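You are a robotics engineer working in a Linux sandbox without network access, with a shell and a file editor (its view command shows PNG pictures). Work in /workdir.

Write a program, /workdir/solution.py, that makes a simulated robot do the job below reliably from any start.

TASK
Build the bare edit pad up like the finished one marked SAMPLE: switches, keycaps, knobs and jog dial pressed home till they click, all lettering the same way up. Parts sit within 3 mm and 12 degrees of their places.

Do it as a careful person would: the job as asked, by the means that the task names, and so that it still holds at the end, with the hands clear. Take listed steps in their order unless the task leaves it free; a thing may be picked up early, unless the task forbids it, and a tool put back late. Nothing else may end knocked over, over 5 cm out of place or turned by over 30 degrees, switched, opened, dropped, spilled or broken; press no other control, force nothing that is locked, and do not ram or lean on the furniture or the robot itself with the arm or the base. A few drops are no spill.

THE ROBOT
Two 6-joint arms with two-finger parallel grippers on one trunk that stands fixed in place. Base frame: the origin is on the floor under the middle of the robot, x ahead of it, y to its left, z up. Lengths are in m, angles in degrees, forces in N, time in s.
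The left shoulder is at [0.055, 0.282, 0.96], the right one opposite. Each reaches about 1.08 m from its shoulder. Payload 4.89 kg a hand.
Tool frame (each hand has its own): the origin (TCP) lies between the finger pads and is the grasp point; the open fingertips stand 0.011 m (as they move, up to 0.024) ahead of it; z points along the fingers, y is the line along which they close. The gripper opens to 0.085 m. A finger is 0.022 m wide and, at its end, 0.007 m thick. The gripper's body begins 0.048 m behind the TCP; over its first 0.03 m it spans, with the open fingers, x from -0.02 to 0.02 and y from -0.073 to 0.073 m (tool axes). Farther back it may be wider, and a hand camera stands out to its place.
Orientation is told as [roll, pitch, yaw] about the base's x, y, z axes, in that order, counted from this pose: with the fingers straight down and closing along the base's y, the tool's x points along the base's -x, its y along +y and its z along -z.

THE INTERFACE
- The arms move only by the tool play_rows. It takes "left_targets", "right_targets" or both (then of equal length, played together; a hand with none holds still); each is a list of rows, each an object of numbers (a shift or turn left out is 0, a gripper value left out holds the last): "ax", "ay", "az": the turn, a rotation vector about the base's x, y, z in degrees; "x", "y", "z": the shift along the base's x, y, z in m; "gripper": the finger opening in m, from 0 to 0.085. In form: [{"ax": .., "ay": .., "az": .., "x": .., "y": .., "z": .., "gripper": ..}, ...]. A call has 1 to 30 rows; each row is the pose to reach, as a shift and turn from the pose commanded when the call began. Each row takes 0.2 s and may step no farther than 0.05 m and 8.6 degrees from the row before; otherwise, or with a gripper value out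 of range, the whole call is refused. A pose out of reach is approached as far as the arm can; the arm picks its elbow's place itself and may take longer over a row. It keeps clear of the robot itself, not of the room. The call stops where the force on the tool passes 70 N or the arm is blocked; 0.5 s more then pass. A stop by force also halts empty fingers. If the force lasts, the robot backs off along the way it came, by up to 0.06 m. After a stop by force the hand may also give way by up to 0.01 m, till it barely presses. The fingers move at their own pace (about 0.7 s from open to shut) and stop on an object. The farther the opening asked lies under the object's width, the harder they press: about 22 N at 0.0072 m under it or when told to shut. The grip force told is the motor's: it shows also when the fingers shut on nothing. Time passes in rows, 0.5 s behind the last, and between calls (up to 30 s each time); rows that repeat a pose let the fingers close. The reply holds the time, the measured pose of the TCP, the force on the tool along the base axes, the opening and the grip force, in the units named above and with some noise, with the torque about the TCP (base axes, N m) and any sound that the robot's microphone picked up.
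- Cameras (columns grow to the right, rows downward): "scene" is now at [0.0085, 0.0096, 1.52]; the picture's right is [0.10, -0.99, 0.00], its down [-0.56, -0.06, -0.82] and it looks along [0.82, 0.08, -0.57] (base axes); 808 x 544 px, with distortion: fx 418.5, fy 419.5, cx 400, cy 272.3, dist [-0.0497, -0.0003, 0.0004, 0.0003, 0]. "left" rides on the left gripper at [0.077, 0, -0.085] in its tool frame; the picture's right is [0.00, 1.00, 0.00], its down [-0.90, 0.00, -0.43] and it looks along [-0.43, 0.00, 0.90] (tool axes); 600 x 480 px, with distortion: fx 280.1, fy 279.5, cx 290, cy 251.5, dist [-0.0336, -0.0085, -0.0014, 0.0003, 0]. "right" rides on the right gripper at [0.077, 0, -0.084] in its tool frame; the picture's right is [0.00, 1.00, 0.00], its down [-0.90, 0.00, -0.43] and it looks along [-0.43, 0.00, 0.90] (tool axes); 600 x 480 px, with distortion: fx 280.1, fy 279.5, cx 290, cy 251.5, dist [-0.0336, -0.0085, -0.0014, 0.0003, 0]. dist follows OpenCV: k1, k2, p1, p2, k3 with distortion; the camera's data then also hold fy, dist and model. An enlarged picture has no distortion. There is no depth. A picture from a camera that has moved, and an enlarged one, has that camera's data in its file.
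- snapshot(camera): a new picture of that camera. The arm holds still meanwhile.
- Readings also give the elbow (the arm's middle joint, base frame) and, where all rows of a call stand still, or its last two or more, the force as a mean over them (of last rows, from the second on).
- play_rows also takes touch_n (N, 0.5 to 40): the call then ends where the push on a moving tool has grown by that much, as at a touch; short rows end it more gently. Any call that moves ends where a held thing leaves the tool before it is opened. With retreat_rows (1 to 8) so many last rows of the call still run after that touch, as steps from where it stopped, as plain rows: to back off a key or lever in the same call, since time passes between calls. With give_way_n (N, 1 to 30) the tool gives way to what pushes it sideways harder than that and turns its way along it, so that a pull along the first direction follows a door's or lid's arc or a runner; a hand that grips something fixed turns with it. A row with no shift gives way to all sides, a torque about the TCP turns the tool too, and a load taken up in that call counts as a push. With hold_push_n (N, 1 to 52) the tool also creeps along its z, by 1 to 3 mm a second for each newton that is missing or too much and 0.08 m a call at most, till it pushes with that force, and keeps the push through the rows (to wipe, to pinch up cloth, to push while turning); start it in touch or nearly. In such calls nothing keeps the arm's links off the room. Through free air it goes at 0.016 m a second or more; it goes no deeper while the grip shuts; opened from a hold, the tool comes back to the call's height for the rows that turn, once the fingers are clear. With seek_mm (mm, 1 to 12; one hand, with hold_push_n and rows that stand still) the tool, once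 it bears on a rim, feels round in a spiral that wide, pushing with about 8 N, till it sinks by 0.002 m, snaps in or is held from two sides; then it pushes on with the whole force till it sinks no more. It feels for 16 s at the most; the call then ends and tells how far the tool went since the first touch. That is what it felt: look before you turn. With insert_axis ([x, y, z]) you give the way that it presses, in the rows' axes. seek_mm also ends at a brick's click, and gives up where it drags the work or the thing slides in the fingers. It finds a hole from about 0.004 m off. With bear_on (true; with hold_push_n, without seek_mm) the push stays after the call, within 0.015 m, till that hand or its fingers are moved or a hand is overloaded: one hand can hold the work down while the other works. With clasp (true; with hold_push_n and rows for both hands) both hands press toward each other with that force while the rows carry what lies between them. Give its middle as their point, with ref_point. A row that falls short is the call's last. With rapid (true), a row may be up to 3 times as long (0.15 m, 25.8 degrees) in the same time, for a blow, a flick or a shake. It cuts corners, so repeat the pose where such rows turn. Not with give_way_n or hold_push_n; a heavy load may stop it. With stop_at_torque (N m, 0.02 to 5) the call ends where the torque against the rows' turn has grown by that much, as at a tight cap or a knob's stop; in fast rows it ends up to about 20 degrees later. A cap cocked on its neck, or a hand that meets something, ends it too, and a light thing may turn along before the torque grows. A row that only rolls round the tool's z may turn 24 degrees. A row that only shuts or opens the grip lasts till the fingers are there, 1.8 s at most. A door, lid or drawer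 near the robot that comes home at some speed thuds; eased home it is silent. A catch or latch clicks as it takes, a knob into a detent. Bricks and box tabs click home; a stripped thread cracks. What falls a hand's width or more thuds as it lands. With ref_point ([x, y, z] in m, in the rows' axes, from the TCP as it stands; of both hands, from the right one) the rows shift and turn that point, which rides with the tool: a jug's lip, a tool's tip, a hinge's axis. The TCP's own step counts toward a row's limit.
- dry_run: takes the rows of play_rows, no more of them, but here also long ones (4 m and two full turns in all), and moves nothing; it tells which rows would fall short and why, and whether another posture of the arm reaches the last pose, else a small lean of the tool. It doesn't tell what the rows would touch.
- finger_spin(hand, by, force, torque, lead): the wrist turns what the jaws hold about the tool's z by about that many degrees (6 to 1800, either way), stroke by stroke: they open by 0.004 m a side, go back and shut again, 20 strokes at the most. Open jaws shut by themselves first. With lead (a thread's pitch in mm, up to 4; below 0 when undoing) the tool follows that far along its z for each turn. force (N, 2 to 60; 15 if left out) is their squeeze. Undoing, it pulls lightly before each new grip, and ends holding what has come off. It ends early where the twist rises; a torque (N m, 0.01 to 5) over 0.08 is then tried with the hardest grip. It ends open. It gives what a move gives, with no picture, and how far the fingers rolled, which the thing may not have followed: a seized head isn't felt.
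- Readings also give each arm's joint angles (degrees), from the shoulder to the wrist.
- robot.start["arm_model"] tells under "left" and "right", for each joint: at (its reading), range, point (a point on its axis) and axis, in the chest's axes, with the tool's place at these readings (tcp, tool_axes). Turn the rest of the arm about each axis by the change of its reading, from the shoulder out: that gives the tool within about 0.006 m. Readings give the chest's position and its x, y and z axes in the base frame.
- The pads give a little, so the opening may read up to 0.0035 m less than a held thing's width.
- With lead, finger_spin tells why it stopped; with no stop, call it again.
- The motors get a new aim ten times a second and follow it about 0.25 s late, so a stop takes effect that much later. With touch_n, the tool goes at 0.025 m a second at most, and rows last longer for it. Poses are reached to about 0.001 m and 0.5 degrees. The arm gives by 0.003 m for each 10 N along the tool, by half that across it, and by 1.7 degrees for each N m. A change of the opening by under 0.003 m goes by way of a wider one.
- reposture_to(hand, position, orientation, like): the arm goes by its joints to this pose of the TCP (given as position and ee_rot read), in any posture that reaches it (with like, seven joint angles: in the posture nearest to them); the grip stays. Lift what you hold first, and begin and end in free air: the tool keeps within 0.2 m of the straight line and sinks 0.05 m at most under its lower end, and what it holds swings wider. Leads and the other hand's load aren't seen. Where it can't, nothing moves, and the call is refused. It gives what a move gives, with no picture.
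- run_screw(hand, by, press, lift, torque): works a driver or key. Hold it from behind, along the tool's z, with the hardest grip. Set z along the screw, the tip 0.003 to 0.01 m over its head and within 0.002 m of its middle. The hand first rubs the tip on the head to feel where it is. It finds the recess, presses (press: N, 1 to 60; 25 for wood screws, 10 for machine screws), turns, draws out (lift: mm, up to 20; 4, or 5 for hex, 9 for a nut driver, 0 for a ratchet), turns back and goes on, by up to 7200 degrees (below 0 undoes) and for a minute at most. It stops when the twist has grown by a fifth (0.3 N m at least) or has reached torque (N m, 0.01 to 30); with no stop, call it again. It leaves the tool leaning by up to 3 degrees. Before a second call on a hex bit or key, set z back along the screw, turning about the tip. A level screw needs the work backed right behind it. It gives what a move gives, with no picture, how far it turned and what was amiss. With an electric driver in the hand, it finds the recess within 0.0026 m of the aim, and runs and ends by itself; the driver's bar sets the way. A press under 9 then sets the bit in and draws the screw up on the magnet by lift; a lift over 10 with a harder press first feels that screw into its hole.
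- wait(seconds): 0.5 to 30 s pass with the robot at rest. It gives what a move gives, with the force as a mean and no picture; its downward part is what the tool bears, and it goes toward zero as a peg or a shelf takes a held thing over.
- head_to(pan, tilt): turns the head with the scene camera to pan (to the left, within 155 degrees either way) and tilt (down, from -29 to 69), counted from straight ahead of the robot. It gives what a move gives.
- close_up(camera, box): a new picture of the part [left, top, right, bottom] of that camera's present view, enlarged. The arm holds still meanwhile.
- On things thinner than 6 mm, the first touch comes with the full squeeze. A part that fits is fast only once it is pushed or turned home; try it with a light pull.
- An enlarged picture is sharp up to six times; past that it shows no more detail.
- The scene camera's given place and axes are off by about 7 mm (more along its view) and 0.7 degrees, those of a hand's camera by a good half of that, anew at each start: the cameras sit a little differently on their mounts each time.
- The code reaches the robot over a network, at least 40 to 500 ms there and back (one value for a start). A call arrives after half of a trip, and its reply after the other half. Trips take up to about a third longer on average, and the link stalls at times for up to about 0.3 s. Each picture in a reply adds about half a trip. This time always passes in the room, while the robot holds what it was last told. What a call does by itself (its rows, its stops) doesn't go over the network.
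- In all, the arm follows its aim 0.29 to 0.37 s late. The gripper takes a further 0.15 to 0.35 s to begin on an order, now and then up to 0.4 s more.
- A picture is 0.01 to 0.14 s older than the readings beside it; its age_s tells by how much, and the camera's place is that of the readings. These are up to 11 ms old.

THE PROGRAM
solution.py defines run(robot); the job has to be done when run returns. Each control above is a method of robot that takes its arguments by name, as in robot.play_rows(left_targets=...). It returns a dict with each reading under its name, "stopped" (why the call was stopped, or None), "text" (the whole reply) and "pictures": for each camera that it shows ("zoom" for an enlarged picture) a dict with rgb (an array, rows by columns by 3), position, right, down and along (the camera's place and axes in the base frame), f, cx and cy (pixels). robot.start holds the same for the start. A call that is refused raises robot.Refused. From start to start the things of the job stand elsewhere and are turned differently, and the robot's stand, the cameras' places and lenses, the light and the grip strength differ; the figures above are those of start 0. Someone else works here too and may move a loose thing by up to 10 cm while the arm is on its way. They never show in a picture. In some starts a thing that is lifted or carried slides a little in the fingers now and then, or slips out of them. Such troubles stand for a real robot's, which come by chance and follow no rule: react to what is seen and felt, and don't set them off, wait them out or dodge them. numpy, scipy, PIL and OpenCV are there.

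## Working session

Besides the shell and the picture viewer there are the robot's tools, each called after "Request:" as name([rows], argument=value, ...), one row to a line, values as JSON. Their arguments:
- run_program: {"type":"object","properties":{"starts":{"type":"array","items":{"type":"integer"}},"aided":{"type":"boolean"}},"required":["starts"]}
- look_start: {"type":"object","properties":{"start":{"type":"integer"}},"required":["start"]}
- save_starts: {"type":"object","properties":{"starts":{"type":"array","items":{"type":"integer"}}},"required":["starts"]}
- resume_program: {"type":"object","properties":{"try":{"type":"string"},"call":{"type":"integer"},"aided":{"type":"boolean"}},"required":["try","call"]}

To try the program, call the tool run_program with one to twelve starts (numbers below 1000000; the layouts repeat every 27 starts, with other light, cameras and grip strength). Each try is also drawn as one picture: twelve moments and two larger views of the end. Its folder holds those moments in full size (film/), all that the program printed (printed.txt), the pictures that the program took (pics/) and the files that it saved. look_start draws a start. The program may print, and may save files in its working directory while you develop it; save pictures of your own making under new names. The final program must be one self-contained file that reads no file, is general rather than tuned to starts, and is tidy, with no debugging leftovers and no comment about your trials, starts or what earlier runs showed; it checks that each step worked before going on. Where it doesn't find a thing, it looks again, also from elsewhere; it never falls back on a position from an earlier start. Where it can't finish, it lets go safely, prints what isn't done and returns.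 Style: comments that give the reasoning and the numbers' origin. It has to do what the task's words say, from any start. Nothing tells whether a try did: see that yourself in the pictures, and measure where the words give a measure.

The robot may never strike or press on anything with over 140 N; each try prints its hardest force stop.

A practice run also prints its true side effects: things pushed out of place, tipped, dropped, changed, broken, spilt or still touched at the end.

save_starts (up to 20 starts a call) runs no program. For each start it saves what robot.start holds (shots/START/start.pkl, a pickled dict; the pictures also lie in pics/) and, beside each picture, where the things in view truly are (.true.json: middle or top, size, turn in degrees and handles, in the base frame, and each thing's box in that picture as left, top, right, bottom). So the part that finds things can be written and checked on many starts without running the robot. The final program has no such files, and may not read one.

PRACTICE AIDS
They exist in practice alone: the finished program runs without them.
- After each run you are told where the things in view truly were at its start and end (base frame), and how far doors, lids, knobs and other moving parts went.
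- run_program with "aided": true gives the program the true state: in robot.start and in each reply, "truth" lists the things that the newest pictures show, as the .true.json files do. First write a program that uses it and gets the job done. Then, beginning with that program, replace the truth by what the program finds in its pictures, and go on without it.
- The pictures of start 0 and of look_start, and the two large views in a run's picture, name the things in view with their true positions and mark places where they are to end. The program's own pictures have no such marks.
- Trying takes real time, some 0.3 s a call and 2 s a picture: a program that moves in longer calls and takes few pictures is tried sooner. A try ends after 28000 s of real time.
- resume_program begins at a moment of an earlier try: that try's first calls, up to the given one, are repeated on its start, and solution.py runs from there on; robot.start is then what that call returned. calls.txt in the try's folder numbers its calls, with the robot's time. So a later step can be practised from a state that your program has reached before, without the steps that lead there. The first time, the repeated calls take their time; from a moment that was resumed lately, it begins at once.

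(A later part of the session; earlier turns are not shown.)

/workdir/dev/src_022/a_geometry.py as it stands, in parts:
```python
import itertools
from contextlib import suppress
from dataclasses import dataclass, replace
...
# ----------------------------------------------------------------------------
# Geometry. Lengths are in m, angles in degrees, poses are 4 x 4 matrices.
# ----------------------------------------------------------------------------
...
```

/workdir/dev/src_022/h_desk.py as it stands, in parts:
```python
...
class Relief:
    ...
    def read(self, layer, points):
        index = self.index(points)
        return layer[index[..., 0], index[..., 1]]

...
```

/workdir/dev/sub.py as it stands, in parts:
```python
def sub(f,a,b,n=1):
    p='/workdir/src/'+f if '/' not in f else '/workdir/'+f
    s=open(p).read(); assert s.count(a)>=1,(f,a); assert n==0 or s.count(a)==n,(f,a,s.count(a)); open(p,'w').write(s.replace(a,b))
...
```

```bash
cd /workdir && cat src/h_desk.py src/i_arm.py
```

```text
# ----------------------------------------------------------------------------
# The map of the desk
# ----------------------------------------------------------------------------

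def top_of(shape, pose, cells, number=0):
    """How far one of a shape's bodies reaches over each point; 0 where it isn't over it."""
    planes = shape.planes[number]
    normals = planes[:, :3] @ pose[:3, :3].T
    outside = (cells - pose[:3, 3]) @ normals.T + planes[:, 3]
    rate = normals[:, 2] + 1e-9
    meets = -outside / rate
    top = meets[..., rate > 0].min(-1)
    return top.clip(0) * (top > meets[..., rate < 0].max(-1))


class Desk:
    """For each cell of the desk round the pad, the colours lately seen there and a
    limit to how high anything there can stand. The cameras give no depth, but a ray
    that ends on bare desk has passed through free air."""
    CELL = 3 * MM
    LEVELS = np.array([0, 4, 8, 12, 17, 23, 30, 40, 52, 66, 82, 100, 125, 150]) * MM
    PART_MIDDLE = 8 * MM

    def __init__(self, pad, sample):
        self.sample_corners = apply(sample, (STAND + FINISHED).corners)
        xs, ys = np.arange(-0.3, 0.3, self.CELL), np.arange(-0.63, 0.63, self.CELL)
        self.cells = lattice(pad[0, 3] + xs, pad[1, 3] + ys, [0]).reshape(len(xs), len(ys), 3)
        self.set_height(pad)
        self.limits = np.full(self.cells.shape[:2], self.LEVELS[-1], np.float32)
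        self.inland = np.zeros_like(self.limits)  # the distance behind the desk's front edge
        self.looks = np.zeros_like(self.limits)
        self.layers = {colour: np.zeros_like(self.limits) for colour in COLOURS}

    def set_height(self, pad):
        self.height = self.cells[..., 2] = pad[2, 3] - PAD_HEIGHT

    def add(self, view, pad):
        bare = cv2.erode(view.bare_desk, np.ones((2, 2)))
        # What covers the desk where nothing known is in the line of sight is new.
        covered = cv2.fillConvexPoly(view.covered_desk(), view.outline(self.sample_corners), 0)
        new = view.sample(covered, self.cells) > 0.99
        for level in self.LEVELS[1:]:
            way = (view.eye - self.cells) * level / (view.eye[2] - self.height)
            index = np.float32((self.cells + way - self.cells[0, 0]) / self.CELL)
            new &= cv2.remap(self.limits, index[..., 1], index[..., 0], cv2.INTER_NEAREST) < level
        new = ndimage.binary_dilation(ndimage.binary_erosion(new), iterations=3)
        self.limits[new] = self.limits[new].clip(PAD_HEIGHT)
        for level in self.LEVELS[:-1]:
            open_cells = np.nonzero(self.limits > level)
            pixels = view.project(self.cells[open_cells] + UP * (level + 2 * MM))
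            free = ndimage.map_coordinates(bare, pixels.T[::-1], order=1) > 0.99
            self.limits[tuple(index[free] for index in open_cells)] = level

        ground = top_of(CASE, pad, self.cells)[..., None]
        pixels = np.float32(view.project(self.cells + UP * (ground + self.PART_MIDDLE)))
        seen = cv2.remap(view.unhidden, pixels, None, cv2.INTER_NEAREST)
        self.looks += seen
        weight = seen / self.looks.clip(1, 2.5)
        for colour, layer in self.layers.items():
            mask = cv2.blur(view.masks[colour], (3, 3))
            layer += weight * (cv2.remap(mask, pixels, None, cv2.INTER_LINEAR) - layer)

    def find_edge(self):
        """The front of the largest stretch of bare desk. From the head the desk's
        front face looks like some 27 mm more of its top."""
        labels, _ = ndimage.label(ndimage.binary_opening(self.limits == 0, iterations=2))
        bare = np.uint8(labels == np.bincount(labels[labels > 0], minlength=1).argmax())
        cv2.fillConvexPoly(bare, cv2.convexHull(cv2.findNonZero(bare)), 1)
        middle = np.concatenate(np.array_split(np.flatnonzero(bare.any(0)), 5)[1:-1])
        edge = np.polyfit(middle, bare.argmax(0)[middle], 1)
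        rows, columns = np.indices(bare.shape)
        self.inland = (rows + 1 - np.polyval(edge, columns)) * self.CELL - 27 * MM

    def likely_places(self, kind, pad):
        """(score, place) of the patches that have the part's colours and size; a
        patch with bare desk round it counts for more."""
        radius = kind.width / 2 / self.CELL
        taken = (self.limits > 0) & (self.inland > -15 * MM)
        scores = likeness(lambda colour: self.layers[colour] * taken, kind, self.CELL)
        crowded = ramp(ring_mean(self.limits > 5 * MM, radius + 4, radius + 7), 0, 0.4)
        scores *= np.where(top_of(CASE, pad, self.cells) > 0, 0.6, 1 - 0.6 * crowded)
        peaks = (scores == ndimage.maximum_filter(scores, int(2 * radius) | 1)) & (scores > 0.08)
        return list(zip(scores[peaks], self.cells[peaks] + UP * self.PART_MIDDLE))

    def free_spots(self, kind, near):
        """Level poses, turned every way, on bare desk with room for a part and the fingers."""
        bare = (self.limits == 0) & (self.inland > 20 * MM)
        room = ndimage.distance_transform_edt(bare) * self.CELL
        places = self.cells[::8, ::8][room[::8, ::8] > kind.width / 2 + 20 * MM]
        return np.array([pose_of(place, turn(UP * yaw)) for yaw in range(0, 360, 30)
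                         for place in places[np.argsort(norm(places - near))[:80]]])


class Relief:
    """The desk's limits on a finer grid, with bodies of known shape in their true
    form. `known` and `left_out` are lists of (shape, pose)."""
    FINER = 3
    CELL = Desk.CELL / FINER

    def __init__(self, desk, known, left_out=()):
        self.desk = desk
        self.origin = desk.cells[0, 0] - (X + Y) * self.CELL * (self.FINER // 2)
        self.heights = np.kron(desk.limits * (desk.inland >= 0),
                               np.ones((self.FINER, self.FINER), np.float32))
        # The limits are loose round a body, where no camera sees its foot.
        for shape, pose in (*known, *left_out):
            outline = cv2.convexHull(self.index(apply(pose, shape.corners))[:, ::-1].copy())
            cv2.fillConvexPoly(self.heights, outline, 0)
            cv2.polylines(self.heights, [outline], True, 0, round(12 * MM / self.CELL))
        for shape, pose in known:
            for number, hull in enumerate(shape.hulls):
                corners = self.index(apply(pose, hull))
                window = tuple(map(slice, corners.min(0), corners.max(0) + 1))
                rows, columns = np.mgrid[window] * self.CELL
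                cells = self.origin + rows[..., None] * X + columns[..., None] * Y
                self.heights[window] = self.heights[window].clip(top_of(shape, pose, cells, number))
        self.widened = {by: cv2.dilate(self.heights, np.ones((2 * by + 1, 2 * by + 1)))
                        for by in (0, 2, 10)}

    @cached_property
    def unknown(self):
        """Stretches over which no free air has been seen. Things there may be of any height."""
        unknown = np.uint8(self.heights == np.float32(Desk.LEVELS[-1]))
        return cv2.dilate(cv2.erode(unknown, np.ones((25, 25))), np.ones((45, 45))) > 0

    def index(self, points):
        index = np.rint((points - self.origin)[..., :2] / self.CELL).astype(np.int32)
        return index.clip(0, np.int32(self.heights.shape) - 1)

    def inland(self, point):
        return self.desk.inland[tuple(self.index(point) // self.FINER)]

    def read(self, layer, points):
        index = self.index(points)
        return layer[index[..., 0], index[..., 1]]

    def depths(self, points, widening=0):
        """How deep points lie in the relief, widened by so many mm."""
        return self.origin[2] + self.read(self.widened[widening], points) - points[..., 2]


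# ----------------------------------------------------------------------------
# The robot's cameras and arms
# ----------------------------------------------------------------------------

class Mishap(Exception):
    """A step didn't work out; the caller looks again and tries anew."""


class Camera:
    def __init__(self, robot, name):
        self.robot, self.name = robot, name
        self.mount_error = np.eye(4)
        self.wood = None
        self.frame = View(robot.start["pictures"][name])  # a whole picture, to aim close-ups

    def view_of(self, picture):
        return View(picture, self.mount_error, self.wood)

    def get_ready(self):
        self.frame.pose = self.frame.given @ self.mount_error

    def snapshot(self):
        self.get_ready()
        self.frame = self.view_of(self.robot.snapshot(camera=self.name)["pictures"][self.name])
        return self.frame

    def close_up(self, point, width):
        """An enlarged picture that is about `width` wide at the point."""
        self.get_ready()
        size = self.frame.size
        half = size * np.clip(width * self.frame.scale_at(point) / size[0], 1 / 6, 0.95) / 2
        middle = np.clip(self.frame.project(point), half, size - half)
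        box = np.r_[middle - half, middle + half].round(1).tolist()
        return self.view_of(self.robot.close_up(camera=self.name, box=box)["pictures"]["zoom"])


class HandCamera(Camera):
    def __init__(self, robot, arm):
        super().__init__(robot, arm.side)
        self.arm = arm
        self.mount = inverse(arm.tool) @ self.frame.given

    def view_of(self, picture):
        # A picture's own position carries an offset in the base frame that no mount
        # error can stand for, so the place is taken from the tool's reading.
        axes = np.column_stack([picture[k] for k in ("right", "down", "along")])
        place = self.arm.tool[:3, 3] - axes @ inverse(self.mount)[:3, 3]
        return View({**picture, "position": place}, self.mount_error, self.wood,
                    [apply(self.arm.tool, corners) for corners in hand_screens(self.arm.gap)])

    def get_ready(self):
        self.arm.come_to_rest()
        self.frame.pose = self.arm.tool @ self.mount @ self.mount_error


FINGER_HALF_WIDTH = 11 * MM


def fingertip(gap):
    """How far the fingertips stand ahead of the TCP; they swing forward as they shut."""
    return np.interp(gap / MM, [16, 30, 45, 60, 85], [24, 23.4, 21.7, 19.1, 11]) * MM


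def both_sides(points, gap):
    """Points given in mm from the middle of one finger's inner tip edge, for both
    fingers and in the tool's frame."""
    points = points * MM + [0, gap / 2, fingertip(gap)]
    return [points, points * [1, -1, 1]]


def hand_screens(gap):
    """The corners of the fingers, knuckles and palm, which hide things from the camera."""
    return (both_sides(lattice([-12, 12], [0, 15], [0.5, -45]), gap)
            + both_sides(np.vstack([lattice([-21, 21], [0, 36], [-40]),
                                    lattice([-21, 21], [0, 66], [-95])]), gap)
            + [lattice([-38, 38], [-45, 45], [-85, -62]) * MM])


@lru_cache
def hand_points(gap):
    """Points on the fingers; and, farther apart, on knuckles, body, camera and the
    box opposite it. What the data sheet leaves out was measured in pictures of the hand."""
    across = np.linspace(-11, 11, 5)
    fingers = np.vstack([lattice(across, [0, 7], [0]), lattice(across, [0, 13], [-7, -20, -35])])
    rims = [np.column_stack([radius * np.cos(np.arange(10) * np.pi / 5),
                             radius * np.sin(np.arange(10) * np.pi / 5), np.full(10, z)]) * MM
            for radius, z in ((39, -95), (39, -130), (48, -170), (60, -240))]
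    rest = [*both_sides(lattice([-18, 0, 18], [14, 32], [-45, -65]), gap), *rims,
            lattice([-18, 18], [-66, -48, 48, 66], [-68]) * MM,
            lattice([-57, 58, 77, 97], [-17, 17], [-80, -110]) * MM]
    return np.vstack(both_sides(fingers, gap)), np.vstack(rest)


class Arm:
    # From the arm model: the wrist's bend lies 0.242 m behind the TCP, 0.1 m from
    # the forearm's end and 0.134 m beside the arm's plane. Upper arm and forearm
    # stretch to 0.817 m and the wrist rolls by 175 degrees; both keep a reserve.
    HAND, LINK, BESIDE, STRETCH, ROLL = 0.242, 0.1, 0.134, 0.808, 168
    HOUSING = 0.08 * unit(lattice([-1, 0, 1], [-1, 0, 1], [-0.8]))  # a joint's underside
    ROW_SHIFT, ROW_TURN, ROWS = 0.045, 8.0, 30  # just within the limits of play_rows

    def __init__(self, robot, side):
        self.robot, self.side = robot, side
        self.base = np.add(robot.start["chest position"],
                           robot.start["arm_model"][side]["point"][0])
        self.outward = np.sign(self.base[1])
        # Beside the trunk it is out of the head camera's view and the other arm's way.
        self.parking = pose_of(self.base + [0.36, 0.14 * self.outward, 0.06], DOWNWARD)
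        self.note(robot.start)
        self.aim = self.tool
        self.at_rest = True

    def note(self, reply):
        rotation = Rotation.from_euler("xyz", reply[self.side + "_ee_rot"], degrees=True)
        self.tool = pose_of(reply[self.side + "_position"], rotation.as_matrix() @ DOWNWARD)
        self.gap = reply[self.side + "_finger_gap"]
        return reply

    def come_to_rest(self):
        if not self.at_rest:
            self.note(self.robot.wait(seconds=0.5))
            self.at_rest = True

    def linkage(self, poses):
        """The wrist's three joints at poses of the tool, from the forearm's end outward."""
        ahead = poses[..., :3, 2]
        bend = poses[..., :3, 3] - self.HAND * ahead
        x, y, _ = (bend - self.base).T
        beside = -self.outward * self.BESIDE
        pan = (np.arctan2(y, x) - np.arcsin(np.clip(beside / np.hypot(x, y), -1, 1)))[..., None]
        sideways = np.cos(pan) * Y - np.sin(pan) * X
        middle = bend - self.LINK * unit(np.cross(ahead, sideways))
        return middle - beside * sideways, middle, bend

    def posture(self, poses):
        """How far the arm is stretched, and the wrist's roll."""
        end, middle, bend = self.linkage(poses)
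        link = np.einsum("...i,...ij->...j", middle - bend, poses[..., :3, :3])
        return norm(end - self.base), np.degrees(np.arctan2(link[..., 1], link[..., 0]))

    def wrist_points(self, poses):
        """Points under the first two joints, which come down low when the hand leans far."""
        return np.concatenate([joint[..., None, :] + self.HOUSING
                               for joint in self.linkage(poses)[:2]], axis=-2)

    def rolling(self, poses, start):
        return abs(self.posture(poses)[1] - self.posture(start)[1])

    def effort(self, poses):
        """A cost for each pose: endless out of reach, and rising near the limits."""
        stretch, roll = self.posture(poses)
        cost = ramp(stretch, self.STRETCH - 0.02, self.STRETCH) + ramp(abs(roll), 150, self.ROLL)
        return np.where((stretch < self.STRETCH) & (abs(roll) < self.ROLL), 0.5 * cost, np.inf)

    def way_between(self, start, goal, pace=1):
        """Poses one row apart. The hand goes round the way that its wrist allows."""
        ends = []
        for pose in (start, goal):
            ahead = pose[:3, 2]
            lean = unit(np.cross(-UP, ahead)) * angle_between(-UP, ahead)
            yaw = heading(-turn(-lean) @ pose[:3, 0])
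            roll = self.posture(pose)[1]
            ends.append(np.r_[pose[:3, 3], lean, roll + wrap(yaw - roll)])
        span = ends[1] - ends[0]
        turning = norm(span[3:6]) + abs(span[6])
        rows = int(max(norm(span[:3]) / (pace * self.ROW_SHIFT), turning / self.ROW_TURN)) + 1
        return [pose_of(e[:3], turn(e[3:6]) @ turn(UP * e[6]) @ DOWNWARD)
                for e in np.linspace(*ends, rows + 1)[1:]]

    def drawn_in(self, pose):
        """The pose, moved toward the shoulder as far as it takes to reach it."""
        inward = unit((self.base - pose[:3, 3]) * [1, 1, 0])
        for _ in range(40):
            if self.posture(pose)[0] <= self.STRETCH:
                break
            pose = shifted(pose, 5 * MM * inward)
        return pose

    def play(self, poses, gap=None, **options):
        """Plays poses as rows; gives the last reply. It ends where a call is stopped."""
        for first in range(0, len(poses), self.ROWS):
            batch = poses[first:first + self.ROWS]
            rows = [dict(zip(("x", "y", "z", "ax", "ay", "az"),
                             np.r_[pose[:3, 3] - self.aim[:3, 3],
                                   turn_of(pose[:3, :3] @ self.aim[:3, :3].T)].tolist()),
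                         **({} if gap is None else {"gripper": float(gap)}))
                    for pose in batch]
            try:
                reply = self.note(self.robot.play_rows(**{self.side + "_targets": rows}, **options))
            except self.robot.Refused as refusal:
                raise Mishap("the move was refused: %s" % refusal) from None
            self.at_rest = False
            if reply["stopped"] or norm(self.tool[:3, 3] - batch[-1][:3, 3]) > 15 * MM:
                self.aim = self.tool
                break
            self.aim = batch[-1]
        return reply

    def move(self, goal, gap=None, **options):
        return self.play(self.way_between(self.aim, goal), gap, **options)

    def push(self, poses, force, **options):
        """Plays poses while pushing straight down."""
        reply = self.play(poses, hold_push_n=force, insert_axis=[0, 0, -1], **options)
        self.aim = self.tool
        return reply

    def rise(self, height):
        return self.move(self.drawn_in(shifted(self.aim, UP * height)))

    def settle(self, goal):
        """Friction leaves the arm a few mm short of its aim; this makes up for it.
        Each move also scatters by some 0.4 mm, which is not worth chasing."""
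        for _ in range(3):
            error = (goal - self.tool)[:3, 3]
            if norm(error * [1, 1, 0.7]) < 0.65 * MM:
                break
            self.aim = shifted(goal, -0.7 * error)
            if self.move(goal)["stopped"]:
                raise Mishap("the arm was stopped")
        self.aim = goal

    def set_gap(self, gap):
        return self.play([self.aim] * 2, gap)
```

```bash
cd /workdir && cat src/j_plan.py; sed -n 280,296p src/k_job.py
```

```text
# ----------------------------------------------------------------------------
# Choosing grasps, and places to look from. Costs have no unit; as a yardstick,
# setting a part down to grasp it anew costs DETOUR.
# ----------------------------------------------------------------------------

DETOUR, HOPELESS = 3.0, 100.0
HOVER = 35 * MM       # from here the camera sees past the fingers what lies under them
OPENING = 7 * MM      # the fingers open by this much more than the part is wide
TIP_CLEARANCE = 1.5 * MM


def feasible(cost, plan):
    if not np.isfinite(cost):
        raise Mishap("the hand can't get there")
    return plan


def clash(arm, relief, poses, gap, margin=0.0):
    """A cost for how far the hand would reach into things at each pose. Only a deep
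    clash rules a pose out, because the relief is but a limit to what may be there."""
    fingers, rest = (apply_each(poses, points) for points in hand_points(gap))
    # A near miss counts for about a third of a hit.
    tips = sum(weight * ramp(relief.depths(fingers, widening) + margin, 0, 5 * MM)
               for widening, weight in ((0, 80), (2, 30)))
    bulk = sum(weight * ramp(relief.depths(rest, widening) + margin, -8 * MM, 25 * MM)
               for widening, weight in ((2, 9), (10, 3)))
    wrist = 30 * ramp(relief.depths(arm.wrist_points(poses), 10) + margin, -15 * MM, 15 * MM)
    cost = tips.mean(-1) + sum(part.max(-1) + 6 * part.mean(-1) for part in (bulk, wrist))
    return np.where(cost < 35, cost, np.inf)


def working_cost(arm, relief, poses, width):
    """The cost of coming straight down to each pose to grip or let go of a part."""
    cost = arm.effort(poses) + arm.effort(pose_of(UP * (HOVER + 5 * MM)) @ poses)
    possible = np.isfinite(cost)
    cost[possible] += clash(arm, relief, poses[possible], width + OPENING)
    return cost


def within_finger(points, tip, axes):
    """How far points lie inside the outline of a finger's pad."""
    across, _, behind = ((tip - points) @ axes).T
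    return np.minimum(behind, FINGER_HALF_WIDTH - abs(across))


def finger_holds(kind, lean, clearances, shifts):
    """(cost, tool's pose in the part's frame) for a hand that leans about the line
    along which it closes, with the fingers off the middle by each shift (mm). They cover
    as much of the flank as they can, yet keep each (tilt of the part, ground clearance)."""
    axes = turn(Y * lean) @ DOWNWARD
    across, _, ahead = axes.T
    half, foot, top = kind.flank
    flank = lattice(np.linspace(-half, half, 13), [0], np.linspace(foot, top, 9)) * MM
    grounds = [(turn(Y * tilt)[2], clearance) for tilt, clearance in clearances]
    for shift in shifts:
        tip = flank.mean(0) + shift * MM * across
        spares = [(tip @ up - FINGER_HALF_WIDTH * abs(across @ up)
                   - (kind.shape.corners @ up).min() - clearance) / -(ahead @ up)
                  for up, clearance in grounds]
        tip = tip + min(*spares, 12 * MM) * ahead
        cover = ramp(within_finger(flank, tip, axes), 0, 1 * MM).mean()
        if cover > 0.1:
            yield (np.interp(cover, [0.1, 0.55], [9, 0]) + (shift / 6) ** 2,
                   pose_of(tip - fingertip(kind.width) * ahead, axes))


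@dataclass(eq=False)
class Grasp:
    cost: float                # of the hold itself, and the least that is to come after it
    arm: Arm
    hold: np.ndarray           # the tool's pose in the part's frame
    lying: np.ndarray = None   # how the part is to lie on a spot; None if it goes to its seat
    outlook: np.ndarray = 0.0  # for each spot, the added cost of going on from there


@dataclass
class Drag:
    """The shut fingertips bear on a part and draw it out of a tight or distant place."""
    arm: Arm
    hold: np.ndarray           # the tool's pose in the part's frame
    way: np.ndarray


def seat_poses(pad, seat):
    return np.array([pad @ pose_of(seat.foot, turn(UP * angle))
                     for angle in range(0, 360, seat.kind.symmetry)])


def best_target(kind, grasp, relief, targets, start):
    """The tool's pose that puts a held part into the cheapest of its possible poses; gives
    (cost, pose). Rolling the wrist from the tool's pose `start` only breaks ties."""
    poses = targets @ grasp.hold
    costs = (working_cost(grasp.arm, relief, poses, kind.width) + grasp.outlook
             + grasp.arm.rolling(poses, start) / 500 + 2 * norm((poses - start)[:, :3, 3]))
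    return costs.min(), poses[costs.argmin()]


class GraspPlanner:
    """Finds the grasp that brings a part to its seat, or else to one of the `spots`
    (level poses on the desk), where it can be grasped better. `failed` are poses of
    the tool at which getting hold of a part has gone wrong."""

    def __init__(self, arms, relief, kind, spots, failed):
        self.arms, self.relief, self.kind = arms, relief, kind
        self.spots, self.failed = spots, failed
        self.setting_down = {}  # its cost for each grasp, worked out when needed

    def choose(self, pose, targets):
        """A Grasp or a Drag for the part at `pose`; `targets` are its poses in the seat."""
        seating = self.seating(targets)
        options = seating if tilt_of(pose) < UPRIGHT else []
        if seating and len(self.spots):
            upright = self.outlook(seating, np.eye(4))
            options = options + self.righting(pose, upright)
            if tilt_of(pose) > 60:  # it may have to be laid on its side elsewhere first
                side = self.kind.shape.resting(turn(Y * 90))
                options += self.turning(pose, min(tilt_of(pose), 100),
                                        self.outlook(self.righting(side, upright), side))
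        options.sort(key=lambda grasp: grasp.cost)
        plans = [self.cheapest(options, pose)]
        if options and plans[0][0] > options[0].cost + 2 * DETOUR:
            plans += self.dragging(options, pose)
        return feasible(*min(plans, key=lambda pair: pair[0]))

    def seating(self, targets):
        """The ways to hold a part that can press it home."""
        kind, options = self.kind, []
        # A switch sinks into the pad, and the fingers must stay above that.
        clearance = max(TIP_CLEARANCE, 1.2 * MM - kind.home)
        spins = np.array([spun(np.eye(4), angle) for angle in range(0, 360, kind.grip_step)])
        for lean, arm in itertools.product(range(-36, 37, 3), self.arms):
            for cost, hold in finger_holds(kind, lean, [(0, clearance)], range(-4, 5, 2)):
                costs = working_cost(arm, self.relief, targets[0] @ spins @ hold, kind.width)
                if kind.symmetry == kind.grip_step:
                    costs[:] = costs.min()
                costs += cost + (lean / kind.easy_lean) ** 2
                options += [Grasp(each, arm, spin @ hold)
                            for each, spin in zip(costs, spins) if np.isfinite(each)]
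        return options

    def outlook(self, options, lying):
        """For each spot, the cost of going on by one of the options if the part lay there."""
        costs = [np.full(len(self.spots), HOPELESS)]
        for arm in self.arms:
            for grasp in sorted((g for g in options if g.arm is arm), key=lambda g: g.cost)[:16]:
                poses = self.spots @ lying @ grasp.hold
                costs.append(grasp.cost + working_cost(arm, self.relief, poses, self.kind.width))
        return np.min(costs, axis=0)

    def righting(self, pose, outlook):
        """The ways to set a part down upright, or so nearly that it settles on its foot."""
        return [grasp for share in (0, 0.5, 1)
                for grasp in self.turning(pose, share * self.kind.settling, outlook + 2 * share)]

    def turning(self, pose, final_tilt, outlook):
        """The ways to turn a part about the line between the fingers and set it down."""
        kind, options = self.kind, []
        least, outlook = outlook.min(), outlook - outlook.min()
        for angle, slant in itertools.product(range(0, 360, max(kind.grip_step, 30)),
                                              range(-60, 61, 5)):
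            frame = spun(np.eye(4), angle)
            up = (pose @ frame)[2, :3]
            tilt = np.degrees(np.arctan2(-up[0], up[2]))
            left, lean = np.copysign(final_tilt, tilt), slant - tilt
            if abs(lean + left) > 60 or abs(up[1]) > 0.7 or abs(left) > abs(tilt) + 3:
                continue
            axes = turn(frame[:3, 1] * left)
            if final_tilt > 45:  # the outlook holds for a part whose top points along the spot's x
                axes = turn(-UP * heading(axes[:, 2])) @ axes
            lying = kind.shape.resting(axes)
            # The fingers may end a little under the part, which then has that far to fall.
            clearances = [(tilt, TIP_CLEARANCE), (left, -2 * MM)]
            for cost, hold in finger_holds(kind, lean, clearances, range(-8, 9, 2)):
                fingers = apply(lying @ frame @ hold, hand_points(kind.width)[0])
                fall = max(TIP_CLEARANCE - fingers[:, 2].min(), 0)
                cost += (DETOUR + least + fall / (4 * MM) + (up[1] / 0.15) ** 2
                         + (slant ** 2 + (lean + left) ** 2) / 40 ** 2)
                options += [Grasp(cost, arm, frame @ hold, shifted(lying, UP * fall), outlook)
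                            for arm in self.arms]
        return options

    def repetition(self, poses):
        """A cost for coming down in a way that has already failed."""
        costs = np.zeros(len(poses))
        for tool in self.failed:
            apart = norm((poses - tool) @ [0, 0, fingertip(0), 1])
            _, closing, ahead = abs((poses * tool)[:, :3, :3].sum(1)).T
            costs += 12 * ramp(apart, 20 * MM, 0) * ramp(closing, 0.8, 1) * ramp(ahead, 0.7, 1)
        return costs

    def gripping(self, options, pose):
        """Each option's cost, together with that of gripping the part at `pose`."""
        starts = pose @ np.reshape([grasp.hold for grasp in options], (-1, 4, 4))
        costs = self.repetition(starts) + [grasp.cost for grasp in options]
        for arm in self.arms:
            these = np.array([grasp.arm is arm for grasp in options], bool)
            costs[these] += (working_cost(arm, self.relief, starts[these], self.kind.width)
                             + norm((starts[these] - arm.aim)[:, :3, 3])
                             + abs(arm.posture(starts[these])[1]) / 1000)
        return costs

    def cheapest(self, options, pose):
        """The best option, with the cost of setting the part down; gives (cost, grasp)."""
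        costs, best = self.gripping(options, pose), (np.inf, None)
        for number in np.argsort(costs):
            cost, grasp = costs[number], options[number]
            if cost >= best[0]:
                break
            if grasp.lying is not None and grasp not in self.setting_down:
                self.setting_down[grasp], _ = best_target(
                    self.kind, grasp, self.relief, self.spots @ grasp.lying, pose @ grasp.hold)
            cost += self.setting_down.get(grasp, 0)
            if cost < best[0]:
                best = cost, grasp
        return best

    def dragging(self, options, pose):
        """(cost, Drag) for straight ways, each with the cost of the grasp at its end."""
        corners = apply(pose, self.kind.shape.corners)
        top = corners[corners[:, 2] > corners[:, 2].max() - 0.8 * MM].mean(0)
        sequels = options[:100] + options[100::len(options) // 300 + 1]
        bearings = [(arm, *pressing_pose(arm, self.relief, top, 30, self.repetition))
                    for arm in self.arms]
        for angle, length in lattice(range(0, 360, 30), (15, 30, 48)):
            way = turn(UP * angle) @ X * length * MM
            stations = np.linspace(0, way, 6)[1:]
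            blocked = ramp(self.relief.depths(corners + stations[:, None]), 2 * MM, 8 * MM)
            onward = (min(self.cheapest(sequels, shifted(pose, way))[0], HOPELESS)
                      + 60 * blocked.mean(1).max() + length / 40 + 2 * DETOUR)
            if self.relief.inland(top + way) > 20 * MM:
                for arm, cost, tool in bearings:
                    poses = np.array([shifted(tool, station) for station in stations])
                    cost += (arm.effort(poses) + clash(arm, self.relief, poses, 0)).max()
                    yield cost + onward, Drag(arm, inverse(pose) @ tool, way)


def poses_of(places, axes):
    poses = np.tile(np.eye(4), (len(axes), 1, 1))
    poses[:, :3, :3], poses[:, :3, 3] = axes, places
    return poses


def pressing_pose(arm, relief, point, easy_lean=10, extra_cost=lambda poses: 0):
    """The best pose for the shut fingertips to bear on a point; gives (cost, pose).
    Where the hand has to lean, they bear with their lower edge."""
    yaws, leans = lattice(range(0, 360, 15), range(-45, 46, 5)).T
    axes = turn(np.outer(yaws, UP)) @ turn(np.outer(leans, Y)) @ DOWNWARD
    edge = -np.sign(leans)[:, None] * (FINGER_HALF_WIDTH - 1 * MM)
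    poses = poses_of(point - edge * axes[..., 0] - fingertip(0) * axes[..., 2], axes)
    costs = (arm.effort(poses) + arm.effort(pose_of(UP * HOVER) @ poses) + (leans / easy_lean) ** 2
             + clash(arm, relief, poses, 0, margin=-1 * MM) + arm.rolling(poses, arm.aim) / 300
             + extra_cost(poses))
    return costs.min(), poses[costs.argmin()]


def viewpoint(arm, relief, point, distance, other_eyes=(), wish=None, along=None):
    """A pose from which the hand's camera sees a point well above the fingers, from
    another side than `other_eyes` and partly `along` an axis; gives (cost, pose). `wish`
    is a yaw and lean to keep near; without it the view is steep and the turn small."""
    outward = unit((point - arm.base) * [1, 1, 0])
    camera = arm.camera.mount[:3, 3]
    sight = unit(np.array([-0.28, 0, 1]))  # in the tool's frame; the fingers begin at -0.55
    yaws, leans, swings, farther = lattice(range(-150, 151, 25), range(-10, 51, 10),
                                           (-15, 0, 15), (1, 1.2, 1.45, 1.8)).T
    axes = (turn(np.outer(leans, np.cross(outward, UP)) + np.outer(swings, outward))
            @ turn(np.outer(yaws + heading(outward), UP)) @ DOWNWARD)
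    rays = axes @ sight
    poses = poses_of(point - rays * (distance * farther)[:, None] - axes @ camera, axes)
    costs = arm.effort(poses) + clash(arm, relief, poses, 0.06, margin=20 * MM) + 3 * (farther - 1)
    on_ray = point - rays[:, None] * np.arange(0.04, 0.16, 0.01)[:, None]
    costs += 3 * (relief.depths(on_ray) > 0).any(1)
    costs[relief.read(relief.unknown, apply_each(poses, hand_points(0.06)[1])).any(1)] = np.inf
    if wish:
        costs += ((yaws - wish[0]) / 40) ** 2 + ((leans - wish[1]) / 20) ** 2 + (swings / 20) ** 2
    else:
        costs += (6 * (1 + rays[:, 2]) + arm.rolling(poses, arm.aim) / 150
                  + (leans ** 2 + swings ** 2) / 50 ** 2)
    if along is not None:
        costs += 10 * ramp(abs(rays @ along), 0.5, 0.1)
    for eye in other_eyes:
        costs += 4 * ramp(norm(rays - unit(point - eye)), 0.45, 0.1)
    return costs.min(), poses[costs.argmin()]


                                       ground, self.has_room)
        quality += 0.05 * (ground > self.desk.height)
        return (quality, pose) if seen is kind and quality > FAIR_FIT else (0, None)

    def sweep(self):
        """Adds views from above to the map: the head can't see behind things."""
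        for y, x in itertools.product((0.4, 0.2, 0, -0.2, -0.4), (-0.08, 0.1)):
            with suppress(Mishap):
                camera = self.look_at(self.pad[:3, 3] + [x, y, 0], 0.25)
                self.desk.add(camera.snapshot(), self.pad)

    def find(self, kind, hints):
        """The pose of a loose part, or None. It looks at the hinted places, first at those
        on the pad, where a stray part is in the way; then at the likely ones. It takes a
        doubtful fit only if none of them holds a sure one. Failing that it maps the desk
        anew, from the head and then also from the hands."""
        hints = sorted(hints, key=lambda place: self.ground_at(place) == self.desk.height)
```

```bash
cd /workdir && cat dev/sub.py && cat > /tmp/t1.py <<'EOF'
exec(open('/workdir/dev/sub.py').read())
import os; os.chdir('/workdir')
sub('src/a_geometry.py', 'import itertools\nfrom contextlib', '''"""Builds the bare edit pad up like the finished one marked SAMPLE.

1. The head camera finds the bare pad by its sockets, and reads from the sample which
   keycap belongs where and what its lettering looks like.
2. Each hand's camera is calibrated on the sockets, and the desk is mapped: where it is
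   bare, and how high anything on it can stand.
3. Switches, keycaps, knobs and dial follow in that order. Each part is sought by its
   colours, and its known shape is fitted to close-ups from two sides. It is gripped so
   that the fingers will clear its neighbours on the pad; one that lies awkwardly is first
   dragged clear, or set down and gripped anew. Over its seat, part and pad are checked in
   one picture. Then it is felt in, pressed till it clicks, and checked by eye or by touch.
4. After a slip, or when something has been moved, it looks again and tries anew. At the
   end it looks over all seats once more and parks the arms.

Lengths are in m, angles in degrees, and poses are 4 x 4 matrices in the base frame.
"""

import itertools
from contextlib''')
sub('src/a_geometry.py', '# Geometry. Lengths are in m, angles in degrees, poses are 4 x 4 matrices.', '# Geometry')
EOF
python /tmp/t1.py; head -30 src/a_geometry.py; python -m pyflakes --version; python -m flake8 --version; python -m pylint --version
```

```text
def sub(f,a,b,n=1):
    p='/workdir/src/'+f if '/' not in f else '/workdir/'+f
    s=open(p).read(); assert s.count(a)>=1,(f,a); assert n==0 or s.count(a)==n,(f,a,s.count(a)); open(p,'w').write(s.replace(a,b))
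def between(f,a,b,new):
    p='/workdir/src/'+f if '/' not in f else '/workdir/'+f
    s=open(p).read(); i=s.index(a); j=s.index(b,i+1) if b else len(s); open(p,'w').write(s[:i]+new+s[j:])
"""Builds the bare edit pad up like the finished one marked SAMPLE.

1. The head camera finds the bare pad by its sockets, and reads from the sample which
   keycap belongs where and what its lettering looks like.
2. Each hand's camera is calibrated on the sockets, and the desk is mapped: where it is
   bare, and how high anything on it can stand.
3. Switches, keycaps, knobs and dial follow in that order. Each part is sought by its
   colours, and its known shape is fitted to close-ups from two sides. It is gripped so
   that the fingers will clear its neighbours on the pad; one that lies awkwardly is first
   dragged clear, or set down and gripped anew. Over its seat, part and pad are checked in
   one picture. Then it is felt in, pressed till it clicks, and checked by eye or by touch.
4. After a slip, or when something has been moved, it looks again and tries anew. At the
   end it looks over all seats once more and parks the arms.

Lengths are in m, angles in degrees, and poses are 4 x 4 matrices in the base frame.
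"""

import itertools
from contextlib import suppress
from dataclasses import dataclass, replace
from functools import cached_property, lru_cache

import cv2
import numpy as np
from scipy import ndimage
from scipy.optimize import least_squares
from scipy.spatial import ConvexHull
from scipy.spatial.transform import Rotation
# ----------------------------------------------------------------------------
python3.13: No module named pyflakes
python3.13: No module named flake8
python3.13: No module named pylint
```

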